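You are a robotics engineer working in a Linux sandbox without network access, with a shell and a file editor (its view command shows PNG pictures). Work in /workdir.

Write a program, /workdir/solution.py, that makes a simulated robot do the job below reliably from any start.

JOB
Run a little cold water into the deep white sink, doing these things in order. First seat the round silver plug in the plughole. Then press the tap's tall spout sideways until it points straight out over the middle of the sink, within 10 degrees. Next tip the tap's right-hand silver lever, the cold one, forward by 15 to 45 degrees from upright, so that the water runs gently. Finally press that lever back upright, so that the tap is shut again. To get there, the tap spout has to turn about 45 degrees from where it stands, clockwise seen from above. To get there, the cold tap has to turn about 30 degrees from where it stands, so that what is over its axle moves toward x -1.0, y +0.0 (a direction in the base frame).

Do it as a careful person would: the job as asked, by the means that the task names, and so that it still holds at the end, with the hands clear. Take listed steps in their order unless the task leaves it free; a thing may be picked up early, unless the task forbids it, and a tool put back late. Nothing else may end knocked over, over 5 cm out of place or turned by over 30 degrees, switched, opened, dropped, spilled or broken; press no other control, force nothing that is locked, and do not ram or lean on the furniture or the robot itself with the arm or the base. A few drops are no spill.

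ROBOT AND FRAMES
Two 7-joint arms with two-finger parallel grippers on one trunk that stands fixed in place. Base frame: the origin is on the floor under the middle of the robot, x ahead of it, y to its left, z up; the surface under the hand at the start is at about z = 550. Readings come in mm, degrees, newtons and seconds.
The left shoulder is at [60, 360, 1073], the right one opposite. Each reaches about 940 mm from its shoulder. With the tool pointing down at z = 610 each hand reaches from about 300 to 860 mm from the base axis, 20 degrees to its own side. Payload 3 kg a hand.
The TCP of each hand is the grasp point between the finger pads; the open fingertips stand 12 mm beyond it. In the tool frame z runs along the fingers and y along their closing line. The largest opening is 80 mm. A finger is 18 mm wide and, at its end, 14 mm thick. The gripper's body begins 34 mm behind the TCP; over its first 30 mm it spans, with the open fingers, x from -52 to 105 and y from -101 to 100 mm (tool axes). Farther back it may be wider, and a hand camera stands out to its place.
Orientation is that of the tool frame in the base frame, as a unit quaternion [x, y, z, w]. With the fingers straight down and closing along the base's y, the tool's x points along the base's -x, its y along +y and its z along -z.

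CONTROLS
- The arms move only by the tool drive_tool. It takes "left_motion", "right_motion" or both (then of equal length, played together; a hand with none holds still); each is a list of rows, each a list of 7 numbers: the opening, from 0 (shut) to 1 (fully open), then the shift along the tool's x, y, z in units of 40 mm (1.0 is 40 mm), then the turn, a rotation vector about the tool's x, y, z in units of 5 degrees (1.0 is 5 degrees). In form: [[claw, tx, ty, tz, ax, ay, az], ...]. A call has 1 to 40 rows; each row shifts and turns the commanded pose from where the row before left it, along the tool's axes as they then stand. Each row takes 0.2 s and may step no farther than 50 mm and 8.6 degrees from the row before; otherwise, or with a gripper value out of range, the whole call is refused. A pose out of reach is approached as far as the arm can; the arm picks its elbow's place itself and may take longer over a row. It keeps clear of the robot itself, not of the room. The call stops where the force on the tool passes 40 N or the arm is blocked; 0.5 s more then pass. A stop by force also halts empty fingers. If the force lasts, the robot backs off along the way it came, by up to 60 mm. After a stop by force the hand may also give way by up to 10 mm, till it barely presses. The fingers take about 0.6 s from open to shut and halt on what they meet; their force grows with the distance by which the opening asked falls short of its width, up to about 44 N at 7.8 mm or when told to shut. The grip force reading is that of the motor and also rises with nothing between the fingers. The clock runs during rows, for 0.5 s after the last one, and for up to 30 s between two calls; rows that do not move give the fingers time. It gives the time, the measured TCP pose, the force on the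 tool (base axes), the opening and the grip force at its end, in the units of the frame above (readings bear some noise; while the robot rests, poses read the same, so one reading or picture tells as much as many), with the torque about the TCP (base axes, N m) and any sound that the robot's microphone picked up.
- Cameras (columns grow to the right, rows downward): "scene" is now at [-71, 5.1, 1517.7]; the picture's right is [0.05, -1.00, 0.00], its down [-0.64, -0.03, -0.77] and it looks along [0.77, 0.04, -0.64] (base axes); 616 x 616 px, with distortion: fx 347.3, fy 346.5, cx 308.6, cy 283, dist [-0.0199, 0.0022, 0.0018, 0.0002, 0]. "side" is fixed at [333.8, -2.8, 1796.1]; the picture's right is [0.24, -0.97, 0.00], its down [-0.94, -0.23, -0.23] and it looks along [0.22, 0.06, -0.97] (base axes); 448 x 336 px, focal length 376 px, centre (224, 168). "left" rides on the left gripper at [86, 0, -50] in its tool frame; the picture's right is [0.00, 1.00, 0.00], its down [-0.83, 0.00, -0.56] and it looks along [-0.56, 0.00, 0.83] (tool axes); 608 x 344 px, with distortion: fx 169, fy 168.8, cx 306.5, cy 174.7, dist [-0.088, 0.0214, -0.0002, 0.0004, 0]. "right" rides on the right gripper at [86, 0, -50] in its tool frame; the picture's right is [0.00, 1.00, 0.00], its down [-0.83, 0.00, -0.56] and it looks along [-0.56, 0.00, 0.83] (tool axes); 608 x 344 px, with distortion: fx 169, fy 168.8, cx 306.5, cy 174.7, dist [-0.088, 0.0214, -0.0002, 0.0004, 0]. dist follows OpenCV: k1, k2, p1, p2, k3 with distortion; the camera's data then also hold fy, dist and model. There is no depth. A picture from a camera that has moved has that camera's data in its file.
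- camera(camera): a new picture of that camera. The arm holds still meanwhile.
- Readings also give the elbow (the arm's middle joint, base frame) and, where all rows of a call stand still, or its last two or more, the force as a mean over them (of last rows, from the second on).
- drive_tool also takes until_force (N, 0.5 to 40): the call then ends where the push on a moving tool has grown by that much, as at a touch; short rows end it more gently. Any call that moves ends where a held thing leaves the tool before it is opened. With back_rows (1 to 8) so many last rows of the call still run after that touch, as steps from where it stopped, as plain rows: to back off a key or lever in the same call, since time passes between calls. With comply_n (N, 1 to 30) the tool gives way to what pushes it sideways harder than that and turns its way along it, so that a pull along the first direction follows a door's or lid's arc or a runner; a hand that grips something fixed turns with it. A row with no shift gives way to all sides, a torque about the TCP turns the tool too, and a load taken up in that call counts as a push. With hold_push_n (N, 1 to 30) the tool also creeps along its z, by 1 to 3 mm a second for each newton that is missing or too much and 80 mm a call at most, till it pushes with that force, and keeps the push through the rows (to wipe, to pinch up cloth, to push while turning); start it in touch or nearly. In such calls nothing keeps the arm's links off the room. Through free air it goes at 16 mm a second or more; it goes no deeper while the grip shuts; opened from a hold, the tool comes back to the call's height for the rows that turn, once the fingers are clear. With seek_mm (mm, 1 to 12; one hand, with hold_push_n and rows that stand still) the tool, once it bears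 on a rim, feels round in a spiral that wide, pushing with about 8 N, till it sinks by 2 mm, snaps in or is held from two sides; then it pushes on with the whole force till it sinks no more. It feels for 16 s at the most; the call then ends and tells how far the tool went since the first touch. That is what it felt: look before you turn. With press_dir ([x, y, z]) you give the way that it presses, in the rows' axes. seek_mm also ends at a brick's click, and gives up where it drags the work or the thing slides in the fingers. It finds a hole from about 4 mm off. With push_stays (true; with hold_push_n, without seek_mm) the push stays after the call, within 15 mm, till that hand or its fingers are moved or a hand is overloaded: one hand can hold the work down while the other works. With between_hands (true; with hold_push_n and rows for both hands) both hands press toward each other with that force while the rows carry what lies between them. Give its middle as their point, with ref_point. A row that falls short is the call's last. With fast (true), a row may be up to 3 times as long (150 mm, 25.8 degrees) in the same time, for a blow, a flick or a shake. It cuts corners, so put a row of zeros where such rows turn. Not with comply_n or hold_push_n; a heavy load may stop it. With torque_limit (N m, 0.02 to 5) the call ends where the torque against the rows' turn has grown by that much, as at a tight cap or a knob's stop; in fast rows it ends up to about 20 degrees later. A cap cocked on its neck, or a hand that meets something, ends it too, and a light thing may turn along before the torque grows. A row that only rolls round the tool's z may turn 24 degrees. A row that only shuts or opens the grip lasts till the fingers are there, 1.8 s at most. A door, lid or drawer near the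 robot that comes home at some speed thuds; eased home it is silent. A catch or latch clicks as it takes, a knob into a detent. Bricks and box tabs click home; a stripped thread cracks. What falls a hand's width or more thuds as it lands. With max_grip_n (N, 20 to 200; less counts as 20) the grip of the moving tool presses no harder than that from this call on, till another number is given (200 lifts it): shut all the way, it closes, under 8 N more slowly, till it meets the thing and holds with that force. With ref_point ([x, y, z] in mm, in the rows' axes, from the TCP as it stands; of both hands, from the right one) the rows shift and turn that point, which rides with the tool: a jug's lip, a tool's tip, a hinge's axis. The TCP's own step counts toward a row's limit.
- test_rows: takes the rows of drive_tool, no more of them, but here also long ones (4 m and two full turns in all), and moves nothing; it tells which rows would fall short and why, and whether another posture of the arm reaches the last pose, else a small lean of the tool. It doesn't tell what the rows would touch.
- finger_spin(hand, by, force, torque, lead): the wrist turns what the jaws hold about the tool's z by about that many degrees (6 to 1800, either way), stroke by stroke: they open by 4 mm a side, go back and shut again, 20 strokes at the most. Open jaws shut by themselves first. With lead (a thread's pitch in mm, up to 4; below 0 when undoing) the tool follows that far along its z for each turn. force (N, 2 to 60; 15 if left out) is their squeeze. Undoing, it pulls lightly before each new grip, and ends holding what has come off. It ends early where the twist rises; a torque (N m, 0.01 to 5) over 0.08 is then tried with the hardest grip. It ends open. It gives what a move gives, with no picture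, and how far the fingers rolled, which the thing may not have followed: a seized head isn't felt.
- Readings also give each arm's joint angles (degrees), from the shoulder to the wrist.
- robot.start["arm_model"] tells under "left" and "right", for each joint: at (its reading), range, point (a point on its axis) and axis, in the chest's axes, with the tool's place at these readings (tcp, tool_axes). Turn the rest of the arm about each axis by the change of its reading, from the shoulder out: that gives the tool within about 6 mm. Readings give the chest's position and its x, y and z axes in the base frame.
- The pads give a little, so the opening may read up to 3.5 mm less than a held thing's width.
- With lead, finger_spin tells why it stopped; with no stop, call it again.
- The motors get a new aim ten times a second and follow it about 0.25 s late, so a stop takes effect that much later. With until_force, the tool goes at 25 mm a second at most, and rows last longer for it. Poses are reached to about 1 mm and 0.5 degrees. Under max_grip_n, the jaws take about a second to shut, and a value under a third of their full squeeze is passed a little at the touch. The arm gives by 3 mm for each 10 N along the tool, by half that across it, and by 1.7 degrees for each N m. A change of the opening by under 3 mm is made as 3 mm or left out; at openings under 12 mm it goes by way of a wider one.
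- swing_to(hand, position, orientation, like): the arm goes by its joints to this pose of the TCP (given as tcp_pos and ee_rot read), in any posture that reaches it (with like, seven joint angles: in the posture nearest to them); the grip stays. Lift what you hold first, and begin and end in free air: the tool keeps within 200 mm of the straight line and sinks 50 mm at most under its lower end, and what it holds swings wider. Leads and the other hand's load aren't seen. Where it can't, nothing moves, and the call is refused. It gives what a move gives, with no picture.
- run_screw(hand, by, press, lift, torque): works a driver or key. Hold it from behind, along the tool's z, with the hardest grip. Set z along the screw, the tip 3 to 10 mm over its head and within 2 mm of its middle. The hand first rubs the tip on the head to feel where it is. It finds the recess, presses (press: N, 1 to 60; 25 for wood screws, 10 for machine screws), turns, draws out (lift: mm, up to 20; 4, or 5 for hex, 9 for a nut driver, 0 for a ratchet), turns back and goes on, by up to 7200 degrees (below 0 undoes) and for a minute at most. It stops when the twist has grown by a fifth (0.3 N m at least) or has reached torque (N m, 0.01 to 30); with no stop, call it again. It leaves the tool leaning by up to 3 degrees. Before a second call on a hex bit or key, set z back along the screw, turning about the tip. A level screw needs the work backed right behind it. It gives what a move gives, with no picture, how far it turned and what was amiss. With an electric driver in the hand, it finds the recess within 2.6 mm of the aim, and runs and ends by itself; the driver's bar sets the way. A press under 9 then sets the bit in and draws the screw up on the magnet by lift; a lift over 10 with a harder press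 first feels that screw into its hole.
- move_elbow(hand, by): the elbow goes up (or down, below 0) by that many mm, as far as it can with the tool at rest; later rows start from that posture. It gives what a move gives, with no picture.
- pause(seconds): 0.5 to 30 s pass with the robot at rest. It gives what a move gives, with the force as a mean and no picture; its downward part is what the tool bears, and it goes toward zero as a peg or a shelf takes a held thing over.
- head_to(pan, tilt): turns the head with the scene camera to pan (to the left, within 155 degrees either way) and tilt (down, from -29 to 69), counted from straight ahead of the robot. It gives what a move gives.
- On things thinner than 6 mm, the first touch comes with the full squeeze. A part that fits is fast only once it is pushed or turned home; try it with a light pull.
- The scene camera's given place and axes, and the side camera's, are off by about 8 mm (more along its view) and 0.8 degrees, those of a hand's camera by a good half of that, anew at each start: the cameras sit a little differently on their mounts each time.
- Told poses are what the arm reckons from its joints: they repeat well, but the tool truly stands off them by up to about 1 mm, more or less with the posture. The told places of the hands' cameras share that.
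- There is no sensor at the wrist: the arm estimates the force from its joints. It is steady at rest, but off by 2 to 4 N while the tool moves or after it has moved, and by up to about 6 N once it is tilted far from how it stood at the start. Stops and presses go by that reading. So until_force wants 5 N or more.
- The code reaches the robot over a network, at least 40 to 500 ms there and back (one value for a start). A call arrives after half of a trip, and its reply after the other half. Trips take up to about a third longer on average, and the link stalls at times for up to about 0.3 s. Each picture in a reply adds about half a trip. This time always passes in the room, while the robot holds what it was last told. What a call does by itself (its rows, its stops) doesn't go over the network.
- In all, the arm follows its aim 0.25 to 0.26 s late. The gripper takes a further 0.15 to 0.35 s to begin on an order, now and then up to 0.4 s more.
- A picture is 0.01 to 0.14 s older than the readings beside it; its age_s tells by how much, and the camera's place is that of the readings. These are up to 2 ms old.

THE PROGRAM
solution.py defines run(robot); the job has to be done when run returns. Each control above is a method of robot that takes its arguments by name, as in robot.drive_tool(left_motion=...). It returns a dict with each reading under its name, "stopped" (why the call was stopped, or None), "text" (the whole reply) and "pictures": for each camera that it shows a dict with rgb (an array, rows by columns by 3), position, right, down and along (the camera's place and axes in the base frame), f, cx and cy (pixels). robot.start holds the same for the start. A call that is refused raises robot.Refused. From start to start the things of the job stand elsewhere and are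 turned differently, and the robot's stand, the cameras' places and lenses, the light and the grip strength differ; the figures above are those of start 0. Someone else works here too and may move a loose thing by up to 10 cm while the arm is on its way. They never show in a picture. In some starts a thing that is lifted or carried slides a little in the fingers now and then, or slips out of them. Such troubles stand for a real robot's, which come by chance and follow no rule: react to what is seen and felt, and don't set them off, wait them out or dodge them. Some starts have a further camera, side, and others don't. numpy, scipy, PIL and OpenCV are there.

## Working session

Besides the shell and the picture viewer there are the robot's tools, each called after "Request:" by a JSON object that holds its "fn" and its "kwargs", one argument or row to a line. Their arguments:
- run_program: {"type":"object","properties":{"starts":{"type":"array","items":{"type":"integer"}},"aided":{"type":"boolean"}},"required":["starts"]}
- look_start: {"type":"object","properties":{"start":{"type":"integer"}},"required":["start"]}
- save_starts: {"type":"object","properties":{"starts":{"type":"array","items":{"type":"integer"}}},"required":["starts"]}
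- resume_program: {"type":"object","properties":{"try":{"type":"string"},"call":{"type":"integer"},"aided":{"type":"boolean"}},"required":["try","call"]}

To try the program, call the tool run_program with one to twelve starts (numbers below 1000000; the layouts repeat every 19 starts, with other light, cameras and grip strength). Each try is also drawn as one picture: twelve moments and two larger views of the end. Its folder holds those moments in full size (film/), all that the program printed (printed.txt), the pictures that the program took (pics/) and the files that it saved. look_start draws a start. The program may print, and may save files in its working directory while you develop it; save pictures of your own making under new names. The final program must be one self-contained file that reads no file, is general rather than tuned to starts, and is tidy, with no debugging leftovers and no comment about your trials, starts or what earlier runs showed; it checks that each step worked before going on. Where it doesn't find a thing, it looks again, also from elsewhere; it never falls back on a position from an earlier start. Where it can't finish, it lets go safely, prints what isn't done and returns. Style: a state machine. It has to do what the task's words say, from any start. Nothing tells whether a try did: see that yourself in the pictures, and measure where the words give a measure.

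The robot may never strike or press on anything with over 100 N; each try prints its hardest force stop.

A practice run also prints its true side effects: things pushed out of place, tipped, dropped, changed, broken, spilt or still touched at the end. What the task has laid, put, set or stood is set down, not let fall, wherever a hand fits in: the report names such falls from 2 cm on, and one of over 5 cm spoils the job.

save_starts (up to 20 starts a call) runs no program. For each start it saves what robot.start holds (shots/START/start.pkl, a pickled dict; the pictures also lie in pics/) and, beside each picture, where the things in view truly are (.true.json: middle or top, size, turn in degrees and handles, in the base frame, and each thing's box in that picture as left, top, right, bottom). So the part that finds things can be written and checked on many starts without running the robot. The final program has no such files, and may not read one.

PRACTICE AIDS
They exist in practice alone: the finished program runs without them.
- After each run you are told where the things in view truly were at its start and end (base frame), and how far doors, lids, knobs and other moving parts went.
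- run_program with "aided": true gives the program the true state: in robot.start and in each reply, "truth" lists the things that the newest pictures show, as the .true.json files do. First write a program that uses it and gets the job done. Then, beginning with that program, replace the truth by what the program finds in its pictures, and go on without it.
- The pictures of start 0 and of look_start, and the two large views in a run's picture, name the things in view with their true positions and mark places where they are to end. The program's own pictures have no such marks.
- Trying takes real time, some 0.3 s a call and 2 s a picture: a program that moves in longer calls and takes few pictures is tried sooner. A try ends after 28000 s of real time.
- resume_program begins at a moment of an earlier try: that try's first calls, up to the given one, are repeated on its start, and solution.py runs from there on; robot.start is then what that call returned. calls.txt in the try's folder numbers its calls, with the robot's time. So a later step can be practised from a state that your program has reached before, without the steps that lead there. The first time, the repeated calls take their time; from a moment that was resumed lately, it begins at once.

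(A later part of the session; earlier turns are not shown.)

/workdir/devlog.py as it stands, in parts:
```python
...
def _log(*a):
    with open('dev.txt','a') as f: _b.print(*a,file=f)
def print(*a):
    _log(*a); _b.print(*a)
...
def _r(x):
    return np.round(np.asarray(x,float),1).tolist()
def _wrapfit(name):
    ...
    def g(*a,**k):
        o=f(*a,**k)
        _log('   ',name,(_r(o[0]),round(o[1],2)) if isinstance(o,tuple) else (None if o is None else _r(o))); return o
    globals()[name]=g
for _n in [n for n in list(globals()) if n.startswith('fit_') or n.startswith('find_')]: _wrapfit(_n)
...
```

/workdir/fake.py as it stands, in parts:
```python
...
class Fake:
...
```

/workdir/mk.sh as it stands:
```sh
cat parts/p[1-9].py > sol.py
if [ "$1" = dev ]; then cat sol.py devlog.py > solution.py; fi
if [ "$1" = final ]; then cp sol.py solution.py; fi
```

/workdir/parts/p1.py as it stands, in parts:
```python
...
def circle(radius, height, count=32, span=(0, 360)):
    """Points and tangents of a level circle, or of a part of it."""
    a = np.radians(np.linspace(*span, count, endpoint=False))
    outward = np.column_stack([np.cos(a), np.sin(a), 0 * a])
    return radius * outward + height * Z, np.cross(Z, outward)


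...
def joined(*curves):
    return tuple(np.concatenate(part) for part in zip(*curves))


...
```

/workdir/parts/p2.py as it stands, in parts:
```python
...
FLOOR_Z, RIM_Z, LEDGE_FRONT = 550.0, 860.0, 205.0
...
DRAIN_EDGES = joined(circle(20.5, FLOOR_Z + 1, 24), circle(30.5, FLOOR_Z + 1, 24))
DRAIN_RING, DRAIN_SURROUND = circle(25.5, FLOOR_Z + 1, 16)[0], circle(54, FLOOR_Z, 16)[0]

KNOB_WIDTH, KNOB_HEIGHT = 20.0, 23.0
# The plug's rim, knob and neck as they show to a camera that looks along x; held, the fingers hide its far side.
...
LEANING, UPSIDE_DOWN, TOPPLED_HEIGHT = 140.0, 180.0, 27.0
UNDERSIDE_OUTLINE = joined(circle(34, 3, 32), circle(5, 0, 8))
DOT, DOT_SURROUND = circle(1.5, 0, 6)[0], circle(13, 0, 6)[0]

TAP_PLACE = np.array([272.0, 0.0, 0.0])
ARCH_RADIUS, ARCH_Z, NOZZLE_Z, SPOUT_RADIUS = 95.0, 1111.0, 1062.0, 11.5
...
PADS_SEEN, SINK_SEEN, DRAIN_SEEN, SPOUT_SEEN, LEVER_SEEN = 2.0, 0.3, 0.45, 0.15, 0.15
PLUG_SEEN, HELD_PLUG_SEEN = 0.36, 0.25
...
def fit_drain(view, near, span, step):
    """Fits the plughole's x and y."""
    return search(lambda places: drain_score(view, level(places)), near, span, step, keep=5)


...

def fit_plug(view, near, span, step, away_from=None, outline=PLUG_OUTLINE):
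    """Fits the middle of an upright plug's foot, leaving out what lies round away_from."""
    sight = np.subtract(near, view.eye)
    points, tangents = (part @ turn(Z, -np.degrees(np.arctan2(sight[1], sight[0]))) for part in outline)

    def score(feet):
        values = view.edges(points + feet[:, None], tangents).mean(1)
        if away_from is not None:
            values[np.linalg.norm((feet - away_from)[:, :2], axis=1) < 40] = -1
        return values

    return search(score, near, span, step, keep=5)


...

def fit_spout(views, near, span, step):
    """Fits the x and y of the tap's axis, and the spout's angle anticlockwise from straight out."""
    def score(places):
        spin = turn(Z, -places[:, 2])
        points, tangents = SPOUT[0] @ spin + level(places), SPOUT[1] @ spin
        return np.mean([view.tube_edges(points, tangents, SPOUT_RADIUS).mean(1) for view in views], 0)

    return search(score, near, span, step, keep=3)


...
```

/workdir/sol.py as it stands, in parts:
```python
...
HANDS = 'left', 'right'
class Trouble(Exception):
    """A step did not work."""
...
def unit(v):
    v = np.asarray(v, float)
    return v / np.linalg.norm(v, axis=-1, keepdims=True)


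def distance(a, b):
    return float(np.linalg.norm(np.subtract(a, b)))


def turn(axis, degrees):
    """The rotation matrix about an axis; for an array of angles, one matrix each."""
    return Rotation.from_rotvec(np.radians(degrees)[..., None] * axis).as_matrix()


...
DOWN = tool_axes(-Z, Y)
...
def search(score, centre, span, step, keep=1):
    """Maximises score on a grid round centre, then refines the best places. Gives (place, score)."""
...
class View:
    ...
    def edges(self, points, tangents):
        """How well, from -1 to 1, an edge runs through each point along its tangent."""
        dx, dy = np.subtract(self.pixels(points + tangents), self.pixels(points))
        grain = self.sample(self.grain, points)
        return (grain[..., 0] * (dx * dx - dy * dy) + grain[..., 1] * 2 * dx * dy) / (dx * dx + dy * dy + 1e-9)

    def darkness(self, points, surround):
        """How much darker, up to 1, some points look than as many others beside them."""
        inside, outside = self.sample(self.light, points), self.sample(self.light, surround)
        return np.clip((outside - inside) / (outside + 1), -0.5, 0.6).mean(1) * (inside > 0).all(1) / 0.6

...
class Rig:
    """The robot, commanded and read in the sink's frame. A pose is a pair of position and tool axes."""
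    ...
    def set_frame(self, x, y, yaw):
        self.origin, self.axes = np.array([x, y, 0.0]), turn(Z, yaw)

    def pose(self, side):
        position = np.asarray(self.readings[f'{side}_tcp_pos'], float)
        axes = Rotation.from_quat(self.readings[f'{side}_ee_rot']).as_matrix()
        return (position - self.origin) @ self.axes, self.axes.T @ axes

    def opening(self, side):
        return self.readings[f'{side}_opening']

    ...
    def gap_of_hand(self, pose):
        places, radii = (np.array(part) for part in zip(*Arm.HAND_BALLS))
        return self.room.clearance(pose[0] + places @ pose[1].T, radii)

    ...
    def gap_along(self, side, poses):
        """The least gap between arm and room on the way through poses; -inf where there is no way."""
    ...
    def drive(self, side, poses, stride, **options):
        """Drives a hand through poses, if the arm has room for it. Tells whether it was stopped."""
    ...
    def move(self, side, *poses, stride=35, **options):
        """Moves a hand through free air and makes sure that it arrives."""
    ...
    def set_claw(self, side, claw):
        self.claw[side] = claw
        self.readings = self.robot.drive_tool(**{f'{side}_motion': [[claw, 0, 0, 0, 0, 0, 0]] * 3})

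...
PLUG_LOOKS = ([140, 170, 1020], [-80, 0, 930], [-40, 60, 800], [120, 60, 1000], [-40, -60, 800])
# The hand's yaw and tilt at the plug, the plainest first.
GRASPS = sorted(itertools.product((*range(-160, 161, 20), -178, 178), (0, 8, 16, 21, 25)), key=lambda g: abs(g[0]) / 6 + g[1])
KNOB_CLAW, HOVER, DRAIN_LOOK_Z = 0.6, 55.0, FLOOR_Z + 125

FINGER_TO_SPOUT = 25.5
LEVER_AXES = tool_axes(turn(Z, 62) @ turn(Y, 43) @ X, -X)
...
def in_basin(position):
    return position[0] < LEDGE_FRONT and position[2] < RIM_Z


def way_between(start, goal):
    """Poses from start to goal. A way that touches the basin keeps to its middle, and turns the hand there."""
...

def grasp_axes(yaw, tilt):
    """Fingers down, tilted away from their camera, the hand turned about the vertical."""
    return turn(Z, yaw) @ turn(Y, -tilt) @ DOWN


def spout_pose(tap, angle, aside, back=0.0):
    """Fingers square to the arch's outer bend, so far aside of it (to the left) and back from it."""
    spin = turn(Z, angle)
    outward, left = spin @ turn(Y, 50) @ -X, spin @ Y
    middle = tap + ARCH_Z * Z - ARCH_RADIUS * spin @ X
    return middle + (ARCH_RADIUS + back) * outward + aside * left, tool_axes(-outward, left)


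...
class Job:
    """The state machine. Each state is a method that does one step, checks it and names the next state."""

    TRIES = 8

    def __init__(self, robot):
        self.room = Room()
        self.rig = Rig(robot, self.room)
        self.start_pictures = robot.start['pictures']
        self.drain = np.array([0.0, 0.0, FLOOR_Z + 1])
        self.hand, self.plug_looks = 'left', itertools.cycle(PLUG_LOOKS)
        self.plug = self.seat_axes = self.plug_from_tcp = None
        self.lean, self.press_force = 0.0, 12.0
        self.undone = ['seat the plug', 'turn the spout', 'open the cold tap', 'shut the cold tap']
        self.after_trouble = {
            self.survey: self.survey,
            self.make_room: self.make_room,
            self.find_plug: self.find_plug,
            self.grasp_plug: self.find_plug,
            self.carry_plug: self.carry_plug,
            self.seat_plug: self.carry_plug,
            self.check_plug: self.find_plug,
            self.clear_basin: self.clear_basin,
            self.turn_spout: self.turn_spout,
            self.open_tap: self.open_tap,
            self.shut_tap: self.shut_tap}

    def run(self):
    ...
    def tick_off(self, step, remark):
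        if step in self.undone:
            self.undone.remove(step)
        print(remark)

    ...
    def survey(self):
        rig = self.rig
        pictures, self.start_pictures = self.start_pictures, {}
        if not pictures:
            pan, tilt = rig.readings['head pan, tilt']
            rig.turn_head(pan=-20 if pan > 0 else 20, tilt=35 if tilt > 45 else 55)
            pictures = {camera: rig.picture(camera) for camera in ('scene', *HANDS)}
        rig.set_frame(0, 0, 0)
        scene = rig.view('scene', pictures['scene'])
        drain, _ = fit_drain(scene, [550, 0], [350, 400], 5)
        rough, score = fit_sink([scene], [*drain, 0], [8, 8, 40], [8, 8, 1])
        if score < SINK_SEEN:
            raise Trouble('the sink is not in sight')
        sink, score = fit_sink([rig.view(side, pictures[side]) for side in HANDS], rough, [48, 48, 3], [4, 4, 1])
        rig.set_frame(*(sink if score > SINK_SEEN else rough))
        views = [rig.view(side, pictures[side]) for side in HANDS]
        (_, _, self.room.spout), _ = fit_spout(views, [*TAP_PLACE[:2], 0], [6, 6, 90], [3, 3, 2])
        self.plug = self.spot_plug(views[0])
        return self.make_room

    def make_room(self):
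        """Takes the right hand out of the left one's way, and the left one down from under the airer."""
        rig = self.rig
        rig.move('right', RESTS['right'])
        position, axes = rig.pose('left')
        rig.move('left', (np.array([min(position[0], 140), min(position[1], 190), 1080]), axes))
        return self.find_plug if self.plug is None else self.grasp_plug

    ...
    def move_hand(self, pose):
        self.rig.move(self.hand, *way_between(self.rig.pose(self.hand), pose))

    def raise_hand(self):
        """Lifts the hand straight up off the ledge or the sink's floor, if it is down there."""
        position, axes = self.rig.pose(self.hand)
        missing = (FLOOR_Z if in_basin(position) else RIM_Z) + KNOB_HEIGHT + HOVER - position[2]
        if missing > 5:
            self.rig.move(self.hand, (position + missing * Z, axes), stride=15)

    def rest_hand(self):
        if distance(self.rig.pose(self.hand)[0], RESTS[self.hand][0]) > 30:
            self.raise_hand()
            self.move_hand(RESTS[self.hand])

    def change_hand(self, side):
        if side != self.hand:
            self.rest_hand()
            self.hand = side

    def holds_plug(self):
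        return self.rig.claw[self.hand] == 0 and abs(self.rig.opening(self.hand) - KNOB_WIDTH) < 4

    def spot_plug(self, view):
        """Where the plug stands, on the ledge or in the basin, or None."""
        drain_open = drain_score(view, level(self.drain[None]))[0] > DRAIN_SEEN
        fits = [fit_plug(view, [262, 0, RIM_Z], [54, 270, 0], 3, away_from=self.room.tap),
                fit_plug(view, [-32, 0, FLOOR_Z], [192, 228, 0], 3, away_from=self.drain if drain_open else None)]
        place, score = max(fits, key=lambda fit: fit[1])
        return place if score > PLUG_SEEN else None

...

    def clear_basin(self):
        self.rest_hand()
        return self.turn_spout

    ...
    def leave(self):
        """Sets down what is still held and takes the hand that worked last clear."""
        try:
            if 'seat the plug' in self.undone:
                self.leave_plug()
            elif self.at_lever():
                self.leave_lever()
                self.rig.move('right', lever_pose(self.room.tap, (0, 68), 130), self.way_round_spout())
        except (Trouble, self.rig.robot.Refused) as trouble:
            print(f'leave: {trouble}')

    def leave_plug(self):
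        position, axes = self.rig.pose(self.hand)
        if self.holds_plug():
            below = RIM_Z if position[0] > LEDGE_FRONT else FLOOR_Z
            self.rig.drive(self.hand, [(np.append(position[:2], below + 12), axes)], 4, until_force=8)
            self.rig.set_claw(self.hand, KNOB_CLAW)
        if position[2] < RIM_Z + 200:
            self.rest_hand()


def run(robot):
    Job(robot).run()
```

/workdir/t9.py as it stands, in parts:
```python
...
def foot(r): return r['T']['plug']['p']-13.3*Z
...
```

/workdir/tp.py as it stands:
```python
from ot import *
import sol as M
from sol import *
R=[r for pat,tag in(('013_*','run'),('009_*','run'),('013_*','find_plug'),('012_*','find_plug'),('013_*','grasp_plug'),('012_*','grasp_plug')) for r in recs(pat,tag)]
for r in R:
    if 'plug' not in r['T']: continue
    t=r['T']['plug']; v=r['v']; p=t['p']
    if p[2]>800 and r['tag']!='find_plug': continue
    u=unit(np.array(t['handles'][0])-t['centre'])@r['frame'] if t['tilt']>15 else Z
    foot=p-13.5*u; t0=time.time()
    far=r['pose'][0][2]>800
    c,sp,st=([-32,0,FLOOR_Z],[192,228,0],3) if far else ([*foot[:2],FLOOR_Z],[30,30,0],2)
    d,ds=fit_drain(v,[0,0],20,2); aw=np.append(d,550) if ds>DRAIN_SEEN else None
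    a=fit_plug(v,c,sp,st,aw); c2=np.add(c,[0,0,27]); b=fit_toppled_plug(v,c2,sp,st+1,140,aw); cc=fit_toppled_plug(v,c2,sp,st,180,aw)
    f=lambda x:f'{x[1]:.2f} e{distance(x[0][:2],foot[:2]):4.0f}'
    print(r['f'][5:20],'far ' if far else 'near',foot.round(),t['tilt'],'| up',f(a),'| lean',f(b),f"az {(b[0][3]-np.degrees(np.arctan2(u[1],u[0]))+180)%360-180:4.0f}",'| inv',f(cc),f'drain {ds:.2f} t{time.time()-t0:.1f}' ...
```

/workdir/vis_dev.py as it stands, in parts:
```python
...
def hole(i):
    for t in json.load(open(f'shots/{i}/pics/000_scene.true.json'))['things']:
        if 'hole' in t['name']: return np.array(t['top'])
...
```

View /workdir/my/toppled2.png

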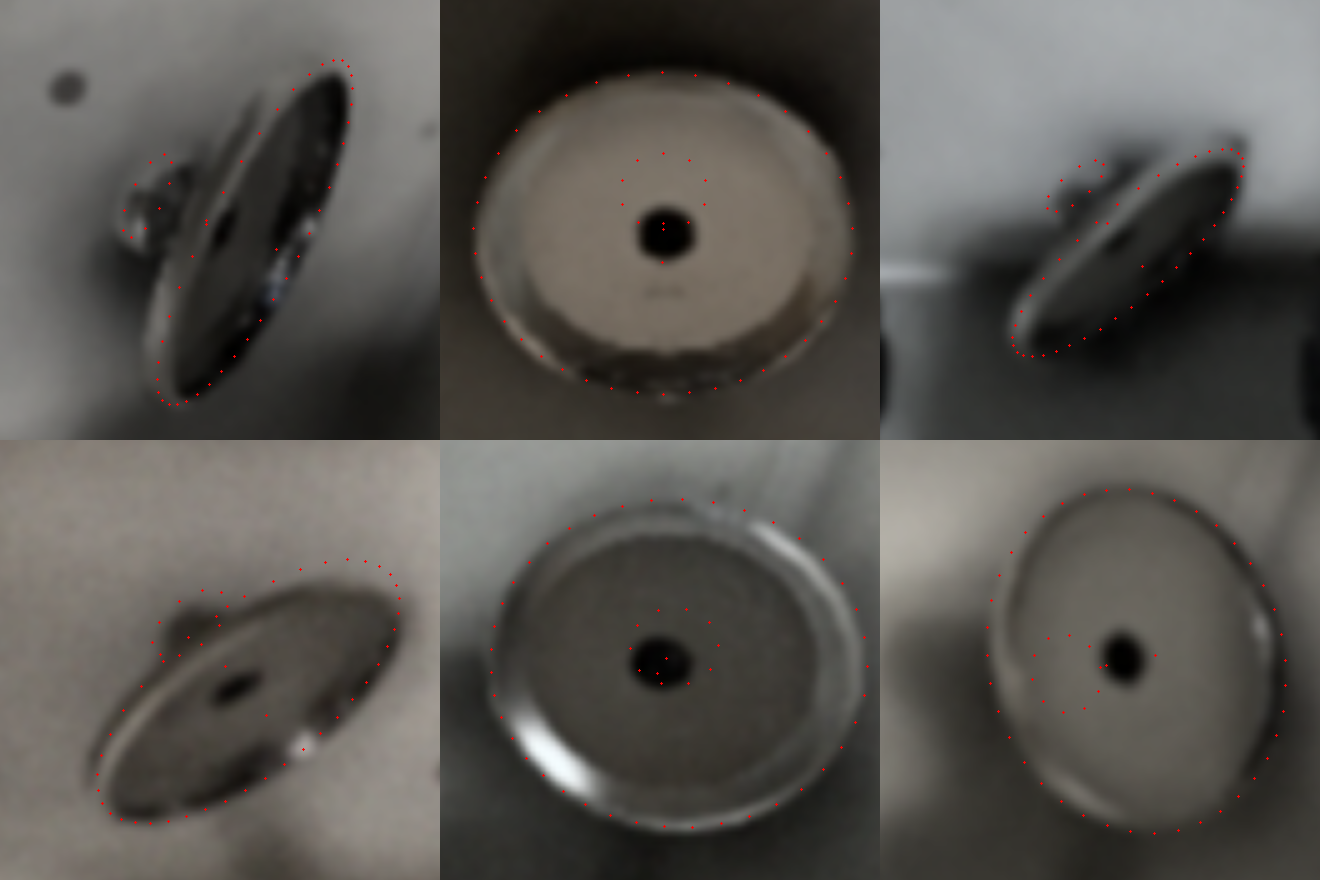

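```bash
cd /workdir; python - <<'EOF'
p=open('parts/p2.py').read()
p=p.replace("joined(circle(34, 3, 32), circle(5, 0, 8))","joined(circle(33.5, 2, 32), circle(5.3, 10.5, 8))").replace("circle(1.5, 0, 6)[0], circle(13, 0, 6)[0]","circle(1.5, 10.5, 6)[0], circle(12, 10.5, 6)[0]")
open('parts/p2.py','w').write(p)
EOF
sh mk.sh dev; python tp.py | cut -c5-140
```

```text
start29/v07 far  [ 19. 197. 577.] 139 | up 0.29 e  12 | lean 0.52 e   4 az    2 | inv 0.35 e   8 drain 0.89 t0.7
start29/v08 near [ 19. 197. 577.] 139 | up 0.16 e  30 | lean 0.64 e   2 az    2 | inv 0.28 e  24 drain 0.92 t0.1
start30/v09 far  [  7. 109. 576.] 180 | up 0.39 e   6 | lean 0.58 e   8 az   20 | inv 0.65 e   3 drain 0.85 t0.6
start30/v10 near [  7. 109. 576.] 180 | up 0.46 e   7 | lean 0.62 e   8 az  -24 | inv 0.74 e   1 drain 0.93 t0.1
start31/v14 far  [152. 108. 578.] 139 | up 0.18 e 132 | lean 0.42 e   4 az    3 | inv 0.21 e 365 drain 0.76 t0.6
start31/v15 near [152. 108. 578.] 139 | up 0.16 e  38 | lean 0.43 e   4 az    9 | inv 0.32 e  29 drain 0.71 t0.1
start33/v13 far  [-35. 111. 577.] 140 | up 0.27 e  20 | lean 0.41 e   2 az   -6 | inv 0.34 e   3 drain 0.73 t0.6
start33/v14 near [-35. 111. 577.] 140 | up 0.19 e  27 | lean 0.67 e   3 az   -5 | inv 0.28 e  15 drain 0.87 t0.1
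start35/v07 far  [ 36. 220. 577.] 139 | up 0.27 e  16 | lean 0.58 e   2 az   16 | inv 0.39 e   9 drain 0.86 t0.6
start35/v08 near [ 36. 220. 577.] 139 | up 0.26 e  18 | lean 0.76 e   1 az  -10 | inv 0.51 e   7 drain 0.92 t0.1
start36/v07 far  [-64. 219. 578.] 140 | up 0.28 e  12 | lean 0.51 e   1 az   12 | inv 0.39 e   6 drain 0.74 t0.6
start36/v08 near [-64. 219. 578.] 140 | up 0.21 e  17 | lean 0.70 e   1 az   -1 | inv 0.41 e   7 drain 0.87 t0.1
start12/v07 far  [-136.  161.  578.] 140 | up 0.32 e   9 | lean 0.66 e   2 az  -13 | inv 0.50 e   8 drain 0.93 t0.6
start27/v07 far  [124. 174. 550.] 0 | up 0.54 e   3 | lean 0.46 e   4 az   14 | inv 0.43 e   7 drain 0.93 t0.7
start28/v07 far  [139. 218. 550.] 0 | up 0.51 e   8 | lean 0.40 e  10 az   22 | inv 0.36 e  12 drain 0.91 t0.7
start30/v07 far  [275. 222. 860.] 0 | up 0.20 e 430 | lean 0.30 e 450 az   78 | inv 0.27 e 321 drain 0.93 t0.7
start31/v07 far  [249. 166. 860.] 0 | up 0.20 e 224 | lean 0.32 e 277 az -156 | inv 0.25 e 277 drain 0.81 t0.7
start31/v12 far  [119.  65. 550.] 0 | up 0.51 e   2 | lean 0.35 e  19 az   45 | inv 0.41 e  17 drain 0.71 t0.7
start32/v07 far  [151. 187. 550.] 0 | up 0.53 e   3 | lean 0.41 e   6 az   24 | inv 0.42 e  10 drain 0.80 t0.7
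start33/v07 far  [-89. 186. 549.] 0 | up 0.19 e 478 | lean 0.28 e 186 az  -50 | inv 0.23 e 252 drain 0.81 t0.7
start33/v08 far  [-89. 186. 549.] 0 | up 0.44 e   3 | lean 0.36 e  12 az    0 | inv 0.36 e  11 drain 0.71 t0.7
start20/v07 far  [275. 226. 860.] 0 | up 0.18 e 511 | lean 0.29 e 451 az   87 | inv 0.26 e 315 drain 0.78 t0.7
start23/v07 far  [-131.  128.  550.] 0 | up 0.18 e 203 | lean 0.32 e 436 az   87 | inv 0.22 e 164 drain 0.88 t0.7
start23/v08 far  [-131.  128.  550.] 0 | up 0.47 e   3 | lean 0.33 e 162 az   54 | inv 0.31 e  15 drain 0.78 t0.7
start26/v07 far  [266. 223. 860.] 0 | up 0.18 e 282 | lean 0.34 e 327 az -170 | inv 0.28 e 332 drain 0.88 t0.7
start31/v11 near [  0.  -0. 550.] 0 | up 0.48 e   1 | lean 0.38 e  21 az    6 | inv 0.46 e  13 drain 0.24 t0.1
start31/v13 near [119.  65. 550.] 0 | up 0.48 e   0 | lean 0.45 e  34 az -178 | inv 0.22 e  18 drain 0.20 t0.1
start33/v09 near [-89. 186. 549.] 0 | up 0.51 e   0 | lean 0.29 e   9 az   84 | inv 0.26 e   9 drain 0.03 t0.1
start33/v12 near [  5.  -3. 550.] 0 | up 0.55 e   1 | lean 0.43 e  15 az   45 | inv 0.47 e  14 drain 0.19 t0.1
start23/v09 near [-131.  128.  550.] 0 | up 0.48 e   2 | lean 0.37 e  15 az  174 | inv 0.25 e  11 drain 0.00 t0.1
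```

```bash
cd /workdir; python - <<'EOF'
p=open('parts/p2.py').read()
a=p.index('def fit_plug'); b=p.index('def fit_spout')
p=p[:a]+'''def fit_plug(view, near, span, step, tilt=UPRIGHT, outline=PLUG_OUTLINE, drain=None):
    """Fits the plug at one of its tilts, but not on an open drain that is given."""
    sight = np.subtract(near, view.eye)
    heading = np.degrees(np.arctan2(sight[1], sight[0]))

    def score(places):
        spin, feet = turn(Y, -tilt) @ turn(Z, -places[:, 3]), places[:, None, :3]
        points, tangents = outline if tilt == UPRIGHT else UNDERSIDE_OUTLINE
        values = view.edges(points @ spin + feet, tangents @ spin).mean(1)
        if tilt != UPRIGHT:
            values = 0.72 * values + 0.18 * view.darkness(DOT @ spin + feet, DOT_SURROUND @ spin + feet)
        if drain is not None:
            values[np.linalg.norm(places[:, :2] - drain, axis=1) < 30] = -1
        return values

    place, best = search(score, [*near, heading], [*span, 168 * (tilt == LEANING)], [step, step, step, 24], keep=5)
    return Plug(best, place[:3], tilt, place[3])


def find_resting_plug(view, regions, step):
    """The plug, lying any way up in one of some regions (middle and reach of a surface), or None."""
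    drain, score = fit_drain(view, [0, 0], 24, 2)
    fits = [fit_plug(view, middle + TOPPLED_HEIGHT * (tilt != UPRIGHT) * Z, [*reach, 0], step, tilt,
                     drain=drain if score > DRAIN_SEEN else None)
            for middle, reach in regions for tilt in (UPRIGHT, LEANING, UPSIDE_DOWN)]
    best = max(fits, key=lambda plug: plug.score)
    return best if best.score > PLUG_SEEN else None


'''+p[b:]
a=p.index('KNOB_WIDTH, KNOB_HEIGHT'); b=p.index('TAP_PLACE =')
p=p[:a]+'''LEDGE, BASIN = (np.array([260.0, 180.0, RIM_Z]), (48, 96)), (np.array([-32.0, 0.0, FLOOR_Z]), (192, 228))

# The plug is a hollow cap with a knob. Toppled, it leans on the knob or stands on it, and shows a black dot inside.
Plug = namedtuple('Plug', 'score foot tilt heading')
PLUG_WIDTH, CAP_HEIGHT, KNOB_WIDTH, KNOB_HEIGHT, TOPPLED_HEIGHT = 68.0, 11.0, 20.0, 23.0, 27.0
UPRIGHT, LEANING, UPSIDE_DOWN = 0.0, 140.0, 180.0
# Its rim, knob and neck as they show to a camera that looks along x; when it is held, the fingers hide its far side.
PLUG_OUTLINE = joined(circle(34, 3, 36), circle(8.8, 26, 16), circle(5.8, 5, 6, (110, 270)))
HELD_PLUG_OUTLINE = joined(circle(34, 3, 24, (85, 283)), circle(8.8, 26, 16), circle(5.8, 5, 6, (110, 270)))
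UNDERSIDE_OUTLINE = joined(circle(33.5, 2, 32), circle(5.3, 10.5, 8))
DOT, DOT_SURROUND = circle(1.5, 10.5, 6)[0], circle(12, 10.5, 6)[0]

'''+p[b:]
p=p.replace("FLOOR_Z, 16)[0]\n\nLEDGE","FLOOR_Z, 16)[0]\nLEDGE")
open('parts/p2.py','w').write(p)

p=open('parts/p4.py').read()
a=p.index('# The hand\'s yaw and tilt'); b=p.index('FINGER_TO_SPOUT =')
p=p[:a]+'''# The hand's yaw and tilt at the plug, the plainest first.
GRASPS = sorted(itertools.product((*range(-160, 161, 20), -178, 178), (0, 8, 16, 21, 25)), key=lambda g: abs(g[0]) / 6 + g[1])
KNOB_CLAW, HOVER, OPEN_FINGERTIP = 0.6, 55.0, np.array([0.0, 47.0, 12.0])

'''+p[b:]
a=p.index('def grasp_axes'); b=p.index('def spout_pose')
p=p[:a]+'''def above(pose, height=HOVER):
    return pose[0] + height * Z, pose[1]


def grasp_axes(yaw, tilt):
    """Fingers down, tilted away from their camera, the hand turned about the vertical."""
    return turn(Z, yaw) @ turn(Y, -tilt) @ DOWN


def knob_grasps(plug):
    """Pairs of poses: the fingers round an upright plug's knob, and the same at the plughole."""
    for yaw, tilt in GRASPS:
        knob = (KNOB_HEIGHT + tilt / 10) * Z
        for seat_yaw in dict.fromkeys((yaw, 0, 90 * np.sign(yaw))):
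            yield (plug.foot + knob, grasp_axes(yaw, tilt)), (FLOOR_Z * Z + knob, grasp_axes(seat_yaw, tilt))


def rim_grasps(plug):
    """Pairs of poses: the fingers across a toppled plug, and amid the basin, having turned it 70 degrees upward."""
    headings = [plug.heading] if plug.tilt == LEANING else [0, 90, 180, 270]
    for heading, (flip, tilt, last_tilt) in itertools.product(headings, ((180, 24, -46), (0, -44, 26), (180, 14, -56))):
        rim = plug.foot + 2 * turn(Z, heading) @ turn(Y, plug.tilt) @ Z
        axes = grasp_axes(heading + flip, tilt)
        for last_axes in (grasp_axes(yaw, last_tilt) for yaw in (0, 90, -90, -140, 140)):
            place = BASIN[0] + 100 * last_axes[:, 2] * [1, 1, 0] + PLUG_WIDTH / 2 * Z
            yield (rim - 4 * axes[:, 2], axes), (place, last_axes)


def drags(plug):
    """Pairs of poses: the tip of one open finger on the plug, and having drawn it toward the basin's middle."""
    inward = (BASIN[0] + [-10, 60 * np.sign(plug.foot[1]), 0] - plug.foot) * [1, 1, 0]
    radius, height = (26, CAP_HEIGHT) if plug.tilt == UPRIGHT else (8, -5)
    for (yaw, tilt), finger, mask in itertools.product(GRASPS, (1, -1), (X + Y, X, Y)):
        axes = grasp_axes(yaw, tilt)
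        position = plug.foot + radius * unit(inward * mask) + (height + tilt / 7) * Z - axes @ (OPEN_FINGERTIP * [1, finger, 1])
        yield (position, axes), (position + inward * min(1, 130 / np.linalg.norm(inward)), axes)


'''+p[b:]
a=p.index('    def holds_plug'); b=p.index('    def clear_basin')
p=p[:a]+'''    def holds(self, width):
        return self.rig.claw[self.hand] == 0 and abs(self.rig.opening(self.hand) - width) < 5

    def let_go(self):
        """Opens the fingers; what they hold is set down first."""
        rig, (position, axes) = self.rig, self.rig.pose(self.hand)
        if self.holds(KNOB_WIDTH) or self.holds(PLUG_WIDTH):
            below = RIM_Z if position[0] > LEDGE_FRONT else FLOOR_Z
            rig.drive(self.hand, [(np.append(position[:2], below + 14), axes)], 3, until_force=8)
        if rig.claw[self.hand] < 1:
            rig.set_claw(self.hand, 1.0)

    def find_plug(self):
        self.let_go()
        self.change_hand('left')
        self.raise_hand()
        for look in itertools.islice(self.plug_looks, len(PLUG_LOOKS)):
            self.move_hand((np.array(look, float), DOWN))
            self.plug = find_resting_plug(self.rig.view(self.hand), (LEDGE, BASIN), 3)
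            if self.plug:
                return self.approach_plug
        raise Trouble('the plug is not in sight')

    def choose(self, options):
        """The first of some pairs of poses that leaves an arm ample room, else the roomiest. Gives hand and number."""
        rig, best_gap, best = self.rig, Rig.LEAST_GAP, None
        for side, (number, (hold, goal)) in itertools.product(HANDS, enumerate(options)):
            if best_gap < 15 and rig.gap_of_hand(hold) > best_gap + 2:
                gap = rig.gap_along(side, [*way_between(rig.pose(side), above(hold)), hold, above(hold),
                                           *way_between(above(hold), above(goal)), goal, above(goal),
                                           *way_between(above(goal), (np.array(PLUG_LOOKS[1], float), DOWN))])
                if gap > best_gap + 2:
                    best_gap, best = gap, (side, number)
        return best

    def approach_plug(self):
        """Picks a way to take hold of the plug, hovers over it so, and looks again from there."""
        rig, seen = self.rig, self.plug
        first = (self.grasp_plug, knob_grasps) if seen.tilt == UPRIGHT else (self.turn_plug_over, rim_grasps)
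        for state, options in (first, (self.drag_plug, drags)):
            choice = self.choose(options(seen))
            if choice:
                break
        else:
            raise Trouble('no hand has room at the plug')
        side, number = choice
        self.change_hand(side)
        rig.claw[side] = KNOB_CLAW if state == self.grasp_plug else 1.0
        self.move_hand(above(list(options(seen))[number][0]))
        surface = np.append(seen.foot[:2], FLOOR_Z if in_basin(seen.foot) else RIM_Z)
        self.plug = plug = find_resting_plug(rig.view(side), [(surface, (24, 24))], 1.5)
        if not plug:
            raise Trouble('the plug is not where it was seen')
        swung = plug.tilt == LEANING and np.cos(np.radians(plug.heading - seen.heading)) < 0.9
        if plug.tilt != seen.tilt or swung:
            return self.approach_plug
        self.hold, self.goal = list(options(plug))[number]
        return state

    def close_on_plug(self, width):
        self.rig.move(self.hand, above(self.hold, 30), self.hold, stride=5, until_force=12)
        self.rig.set_claw(self.hand, 0)
        if not self.holds(width):
            raise Trouble('the fingers missed the plug')

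    def touch_down(self, pose):
        """Lowers the hand till it bears on something near a pose. Gives the pose at which it did."""
        if not self.rig.drive(self.hand, [above(pose, -12)], 1.5, until_force=7):
            raise Trouble('the hand felt nothing below it')
        return self.rig.pose(self.hand)

    def drag_plug(self):
        print('The plug lies too near a wall; drawing it into the open.')
        self.rig.move(self.hand, above(self.hold, 25), stride=15)
        pressed = above(self.touch_down(self.hold), -3)
        self.rig.drive(self.hand, [pressed, (pressed[0] + self.goal[0] - self.hold[0], pressed[1])], 8)
        return self.find_plug

    def turn_plug_over(self):
        print('The plug has toppled; turning it over.')
        self.close_on_plug(PLUG_WIDTH)
        self.raise_hand()
        self.move_hand(above(self.goal))
        self.rig.move(self.hand, above(self.goal, 12), stride=15)
        self.touch_down(self.goal)
        self.rig.set_claw(self.hand, 1.0)
        return self.find_plug

    def grasp_plug(self):
        self.close_on_plug(KNOB_WIDTH)
        return self.carry_plug

    def carry_plug(self):
        rig, axes = self.rig, self.goal[1]
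        self.raise_hand()
        if self.holds(KNOB_WIDTH):
            self.move_hand((self.drain + 124 * Z, axes))
        if not self.holds(KNOB_WIDTH):
            print('The plug has left the fingers.')
            return self.find_plug
        view, tcp = rig.view(self.hand), rig.pose(self.hand)[0]
        drain, score = fit_drain(view, self.drain[:2], 30, 2)
        if score < DRAIN_SEEN:
            raise Trouble('the plughole is not in sight')
        self.drain = np.append(drain, self.drain[2])
        held = fit_plug(view, tcp - KNOB_HEIGHT * Z, [8, 8, 6], 1, outline=HELD_PLUG_OUTLINE)
        self.goal = self.drain + (tcp - held.foot if held.score > HELD_PLUG_SEEN else KNOB_HEIGHT * Z), axes
        return self.seat_plug

    def seat_plug(self):
        self.rig.move(self.hand, above(self.goal, 14), stride=15)
        if not self.holds(KNOB_WIDTH):
            return self.carry_plug
        touch = self.touch_down(self.goal)
        self.rig.drive(self.hand, [above(touch, -10), above(touch, -1)], 1.25)
        self.rig.set_claw(self.hand, KNOB_CLAW)
        return self.check_plug

    def check_plug(self):
        self.raise_hand()
        self.plug = fit_plug(self.rig.view(self.hand), self.drain, [30, 30, 0], 1)
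        if self.plug.score < PLUG_SEEN:
            raise Trouble('the plug is not in sight')
        off = distance(self.plug.foot, self.drain)
        if off > 6:
            print(f'The plug lies {off:.0f} mm off the plughole.')
            return self.approach_plug
        self.tick_off('seat the plug', f'The plug is seated, {off:.1f} mm from the middle.')
        return self.clear_basin

'''+p[b:]
p=p.replace("self.plug = self.seat_axes = self.plug_from_tcp = None","self.plug = self.hold = self.goal = None")
p=p.replace("""            self.grasp_plug: self.find_plug,
""","""            self.approach_plug: self.find_plug,
            self.drag_plug: self.find_plug,
            self.turn_plug_over: self.find_plug,
            self.grasp_plug: self.find_plug,
""")
p=p.replace("self.plug = self.spot_plug(views[0])","self.plug = find_resting_plug(views[0], [LEDGE], 3)")
p=p.replace("return self.find_plug if self.plug is None else self.grasp_plug","return self.approach_plug if self.plug else self.find_plug")
p=p.replace("TRIES = 8","TRIES = 12")
a=p.index('    def leave_plug'); b=p.index('def run(robot)')
p=p[:a].rstrip()+'\n\n\n'+p[b:]
p=p.replace("""                self.leave_plug()
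""","""                self.let_go()
                if self.rig.pose(self.hand)[0][2] < RIM_Z + 200:
                    self.rest_hand()
""")
open('parts/p4.py','w').write(p)
p=open('devlog.py').read()
p=p.replace("_log('   ',name,(_r(o[0])","_log('   ',name,(round(o.score,2),_r(o.foot),o.tilt,round(o.heading)) if isinstance(o,Plug) else (_r(o[0])")
p=p.replace("o=f(*a,**k)\n","o=f(*a,**k)\n        if name in('fit_plug','fit_drain') and __import__('inspect').stack()[1].function in('find_resting_plug','<listcomp>') and (name=='fit_drain' or o.score<.3): return o\n")
open('devlog.py','w').write(p)
EOF
sh mk.sh dev; cat > fake2.py <<'EOF'
from fake import Fake,hole,np,time,M
from sol import *
import sys
M.print=lambda *a:None
def plan(i,plug):
    f=Fake(i); f.H=H=hole(i); j=Job(f); j.rig.set_frame(H[0],H[1],0); j.room.spout=45.; j.make_room(); j.move_hand((np.array([-80.,0,930]),DOWN))
    j.plug=plug; j.rig.view=lambda *a:None; M.find_resting_plug=lambda *a:plug
    try: st=j.approach_plug()
    except Trouble as e: return '.' if 'no hand' in str(e) else 'X'
    c=st.__name__[0]; return c if j.hand=='left' else c.upper()
if __name__=='__main__':
  for i in map(int,sys.argv[1:]):
    print('stand',hole(i)); worst=0
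    for x in(148,100,30,-60,-140,-190,-213):
        row=''
        for y in(217,175,100,30,-130,-217):
            for P in [Plug(1,np.array([x,y,550.]),0,0),Plug(1,np.array([x,y,577.]),180.,0)]+[Plug(1,np.array([x,y,577.]),140.,h) for h in(0,70,180,250)]:
                t=time.time(); row+=plan(i,P); worst=max(worst,time.time()-t)
            row+='  '
        print(f'{x:5d}',row,flush=True)
    print('worst',worst)
EOF
timeout 560 python fake2.py 0 > /tmp/f0.txt 2>&1 & timeout 560 python fake2.py 1 > /tmp/f1.txt 2>&1; wait; cat /tmp/f0.txt /tmp/f1.txt
```

```text
stand [465.   0. 550.]
  148 D.....  dDDDDD  gtddtd  gtddtd  gtddtd  d.....  
  100 DDDDDD  Gddddd  gtddtd  gtddtd  gtddtd  dddddd  
   30 GTDDDD  Gtdddt  gtTdtt  gtTttt  gtTttd  gtdddd  
  -60 GTDDDD  Gtdddt  gttdTt  gttttt  gttttd  gtdddd  
 -140 DDDDDD  GDDDDD  gttddd  gttTdd  gtttdd  dddddd  
 -190 ......  dDDDDD  dttddd  gttddd  gttddd  ......  
 -213 ......  d.....  d.....  d.....  dDDDDD  ......  
worst 4.293125867843628
stand [ 565. -100.  550.]
  148 D.....  dddddd  gtddtd  GTddTd  GTDDTD  ......  
  100 dDDDDD  gddddd  gtddtd  gtddtd  GTDDTD  D.....  
   30 GTDDDD  GTdddt  gtTdtt  gtTttT  GTTTTD  DDDDDD  
  -60 GTDDDD  GtdddT  gttddT  gTTtdT  gTTTdd  D.....  
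 -140 DDDDDD  GDDDDD  gttddd  gtttdd  GTTtdd  d.....  
 -190 ......  DDDDDD  dttddd  dttddd  GTTDDD  ......  
 -213 ......  d.....  d.....  d.....  DDDDDD  ......  
worst 6.100584268569946
```

```bash
cd /workdir && cat mk.sh && wc -l parts/*.py && cat parts/p1.py
```

```text
cat parts/p[1-9].py > sol.py
if [ "$1" = dev ]; then cat sol.py devlog.py > solution.py; fi
if [ "$1" = final ]; then cp sol.py solution.py; fi
  163 parts/p1.py
  127 parts/p2.py
  212 parts/p3.py
  431 parts/p4.py
  933 total
"""Runs a little cold water into the deep sink.

The left hand seats the plug; the right hand then presses the spout over the middle of the sink,
tips the cold lever forward and presses it back upright. Everything is found by fitting its outline
to the pictures. Lengths are in mm, angles in degrees. Once the sink is found, places are given in
the sink's frame: the origin is on the room's floor under the plughole, x runs from the sink's front
to its back, y to its left.
"""
import itertools
from collections import Counter, namedtuple

import cv2
import numpy as np
from scipy.spatial.transform import Rotation

X, Y, Z = np.eye(3)
HANDS = 'left', 'right'


class Trouble(Exception):
    """A step did not work."""


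# ---------------------------------------------------------------- geometry

def unit(v):
    v = np.asarray(v, float)
    return v / np.linalg.norm(v, axis=-1, keepdims=True)


def distance(a, b):
    return float(np.linalg.norm(np.subtract(a, b)))


def turn(axis, degrees):
    """The rotation matrix about an axis; for an array of angles, one matrix each."""
    return Rotation.from_rotvec(np.radians(degrees)[..., None] * axis).as_matrix()


def turn_between(a, b):
    """The rotation vector (degrees, in a's axes) that takes the axes a to the axes b."""
    return Rotation.from_matrix(a.T @ b).as_rotvec(degrees=True)


def tool_axes(fingers, closing):
    """Tool axes with the fingers along one direction, closing as nearly as may be along another."""
    z = unit(fingers)
    x = unit(np.cross(closing, z))
    return np.column_stack([x, np.cross(z, x), z])


DOWN = tool_axes(-Z, Y)


def circle(radius, height, count=32, span=(0, 360)):
    """Points and tangents of a level circle, or of a part of it."""
    a = np.radians(np.linspace(*span, count, endpoint=False))
    outward = np.column_stack([np.cos(a), np.sin(a), 0 * a])
    return radius * outward + height * Z, np.cross(Z, outward)


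def line(start, end, count):
    """Points and tangents of a straight line."""
    return np.linspace(start, end, count), np.tile(unit(np.subtract(end, start)), (count, 1))


def joined(*curves):
    return tuple(np.concatenate(part) for part in zip(*curves))


def search(score, centre, span, step, keep=1):
    """Maximises score on a grid round centre, then refines the best places. Gives (place, score)."""
    def grid(middle, reach, pitch):
        counts = np.round(reach / pitch).astype(int)
        return middle + pitch * np.array(list(itertools.product(*(range(-n, n + 1) for n in counts))))

    def scores(places):
        return np.concatenate([score(places[i:i + 2000]) for i in range(0, len(places), 2000)])

    span, step = np.broadcast_arrays(np.asarray(span, float), np.asarray(step, float), centre)[:2]
    coarse = grid(np.asarray(centre, float), span, step)
    values = scores(coarse)
    found = []
    for _ in range(keep):
        place = coarse[values.argmax()]
        values[(np.abs(coarse - place) <= 2.5 * step).all(1)] = -np.inf
        for pitch in (step / 2 ** k for k in range(1, 5)):
            near = grid(place, 2 * pitch * (span > 0), pitch)
            near_values = scores(near)
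            place = near[near_values.argmax()]
        found.append((place, float(near_values.max())))
    return max(found, key=lambda fit: fit[1])


# ---------------------------------------------------------------- pictures

class View:
    """One picture, against which outlines in space can be tested."""

    def __init__(self, picture, eye, axes):
        self.eye, self.axes = eye, axes
        self.focal = picture['f'], picture.get('fy', picture['f'])
        self.centre = picture['cx'], picture['cy']
        self.lens = picture.get('dist', (0, 0, 0, 0, 0))
        rgb = np.asarray(picture['rgb'], np.float32)
        self.tone = cv2.GaussianBlur(np.sqrt(rgb), (0, 0), 0.7)
        self.light = self.tone.max(2)
        gx, gy = (cv2.Sobel(self.tone, -1, *order, scale=1 / 8) for order in ((1, 0), (0, 1)))
        xx, yy, xy = (gx * gx).mean(2), (gy * gy).mean(2), (gx * gy).mean(2)
        slope = np.sqrt(xx + yy) + 1e-6
        self.grain = np.dstack([yy - xx, -2 * xy]) / (slope * (slope + 0.3))[..., None]

    def pixels(self, points):
        """Columns and rows at which points show; what the camera cannot see goes off the picture."""
        local = ((points - self.eye) @ self.axes).astype(np.float32)
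        depth = np.maximum(local[..., 2], 1)
        x, y = np.clip(local[..., 0] / depth, -4, 4), np.clip(local[..., 1] / depth, -4, 4)
        k1, k2, p1, p2, k3 = map(float, self.lens)
        r2 = x * x + y * y
        gain = 1 + r2 * (k1 + r2 * (k2 + r2 * k3))
        column = self.centre[0] + self.focal[0] * (x * gain + 2 * p1 * x * y + p2 * (r2 + 2 * x * x))
        row = self.centre[1] + self.focal[1] * (y * gain + 2 * p2 * x * y + p1 * (r2 + 2 * y * y))
        unseen = (local[..., 2] < 1) | (r2 > 6)
        return np.where(unseen, -9, column).astype(np.float32), row.astype(np.float32)

    def sample(self, image, points):
        column, row = (part.reshape(-1, part.shape[-1]) for part in self.pixels(points))
        values = cv2.remap(image, column, row, cv2.INTER_LINEAR)
        return values.reshape(points.shape[:-1] + image.shape[2:])

    def edges(self, points, tangents):
        """How well, from -1 to 1, an edge runs through each point along its tangent."""
        dx, dy = np.subtract(self.pixels(points + tangents), self.pixels(points))
        grain = self.sample(self.grain, points)
        return (grain[..., 0] * (dx * dx - dy * dy) + grain[..., 1] * 2 * dx * dy) / (dx * dx + dy * dy + 1e-9)

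    def darkness(self, points, surround):
        """How much darker, up to 1, some points look than as many others beside them."""
        inside, outside = self.sample(self.light, points), self.sample(self.light, surround)
        return np.clip((outside - inside) / (outside + 1), -0.5, 0.6).mean(1) * (inside > 0).all(1) / 0.6

    def tube_edges(self, points, tangents, radius):
        """The same for a shiny tube's flanks. Its own streaks do not count: there is none beside it."""
        rays = points - self.eye
        across = unit(np.cross(tangents, rays))
        beside = radius + 2.5 * np.linalg.norm(rays, axis=-1, keepdims=True) / self.focal[0]
        return sum(self.edges(points + side * radius * across, tangents)
                   - 0.7 * np.maximum(self.edges(points + side * beside * across, tangents), 0)
                   for side in (-1, 1)) / 2


def fit_camera_offset(view):
    """Fits how far a hand's camera sits off its told place, by the open black pads. All in the tool's frame."""
    corners = np.array([[9.5, 41.1, 9.5], [9.5, 48.8, 9.5], [9.5, 48.8, -4.5], [-9.5, 48.8, -4.5], [-9.5, 41.1, -4.5]])
    points, tangents = joined(*(line(a + 0.15 * (b - a), b - 0.15 * (b - a), 6) for a, b in zip(corners, corners[1:])))
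    outward = 0.7 * unit(np.cross(tangents, points - view.eye))
    points, outward = (np.vstack([part, part * [1, -1, 1]]) for part in (points, outward))

    def contrast(offsets):
        rim = points - offsets[:, None]
        return np.clip(view.sample(view.light, rim + outward) - view.sample(view.light, rim - outward), -3, 8).mean(1)

    return search(contrast, np.zeros(3), 15, 1.25)
```

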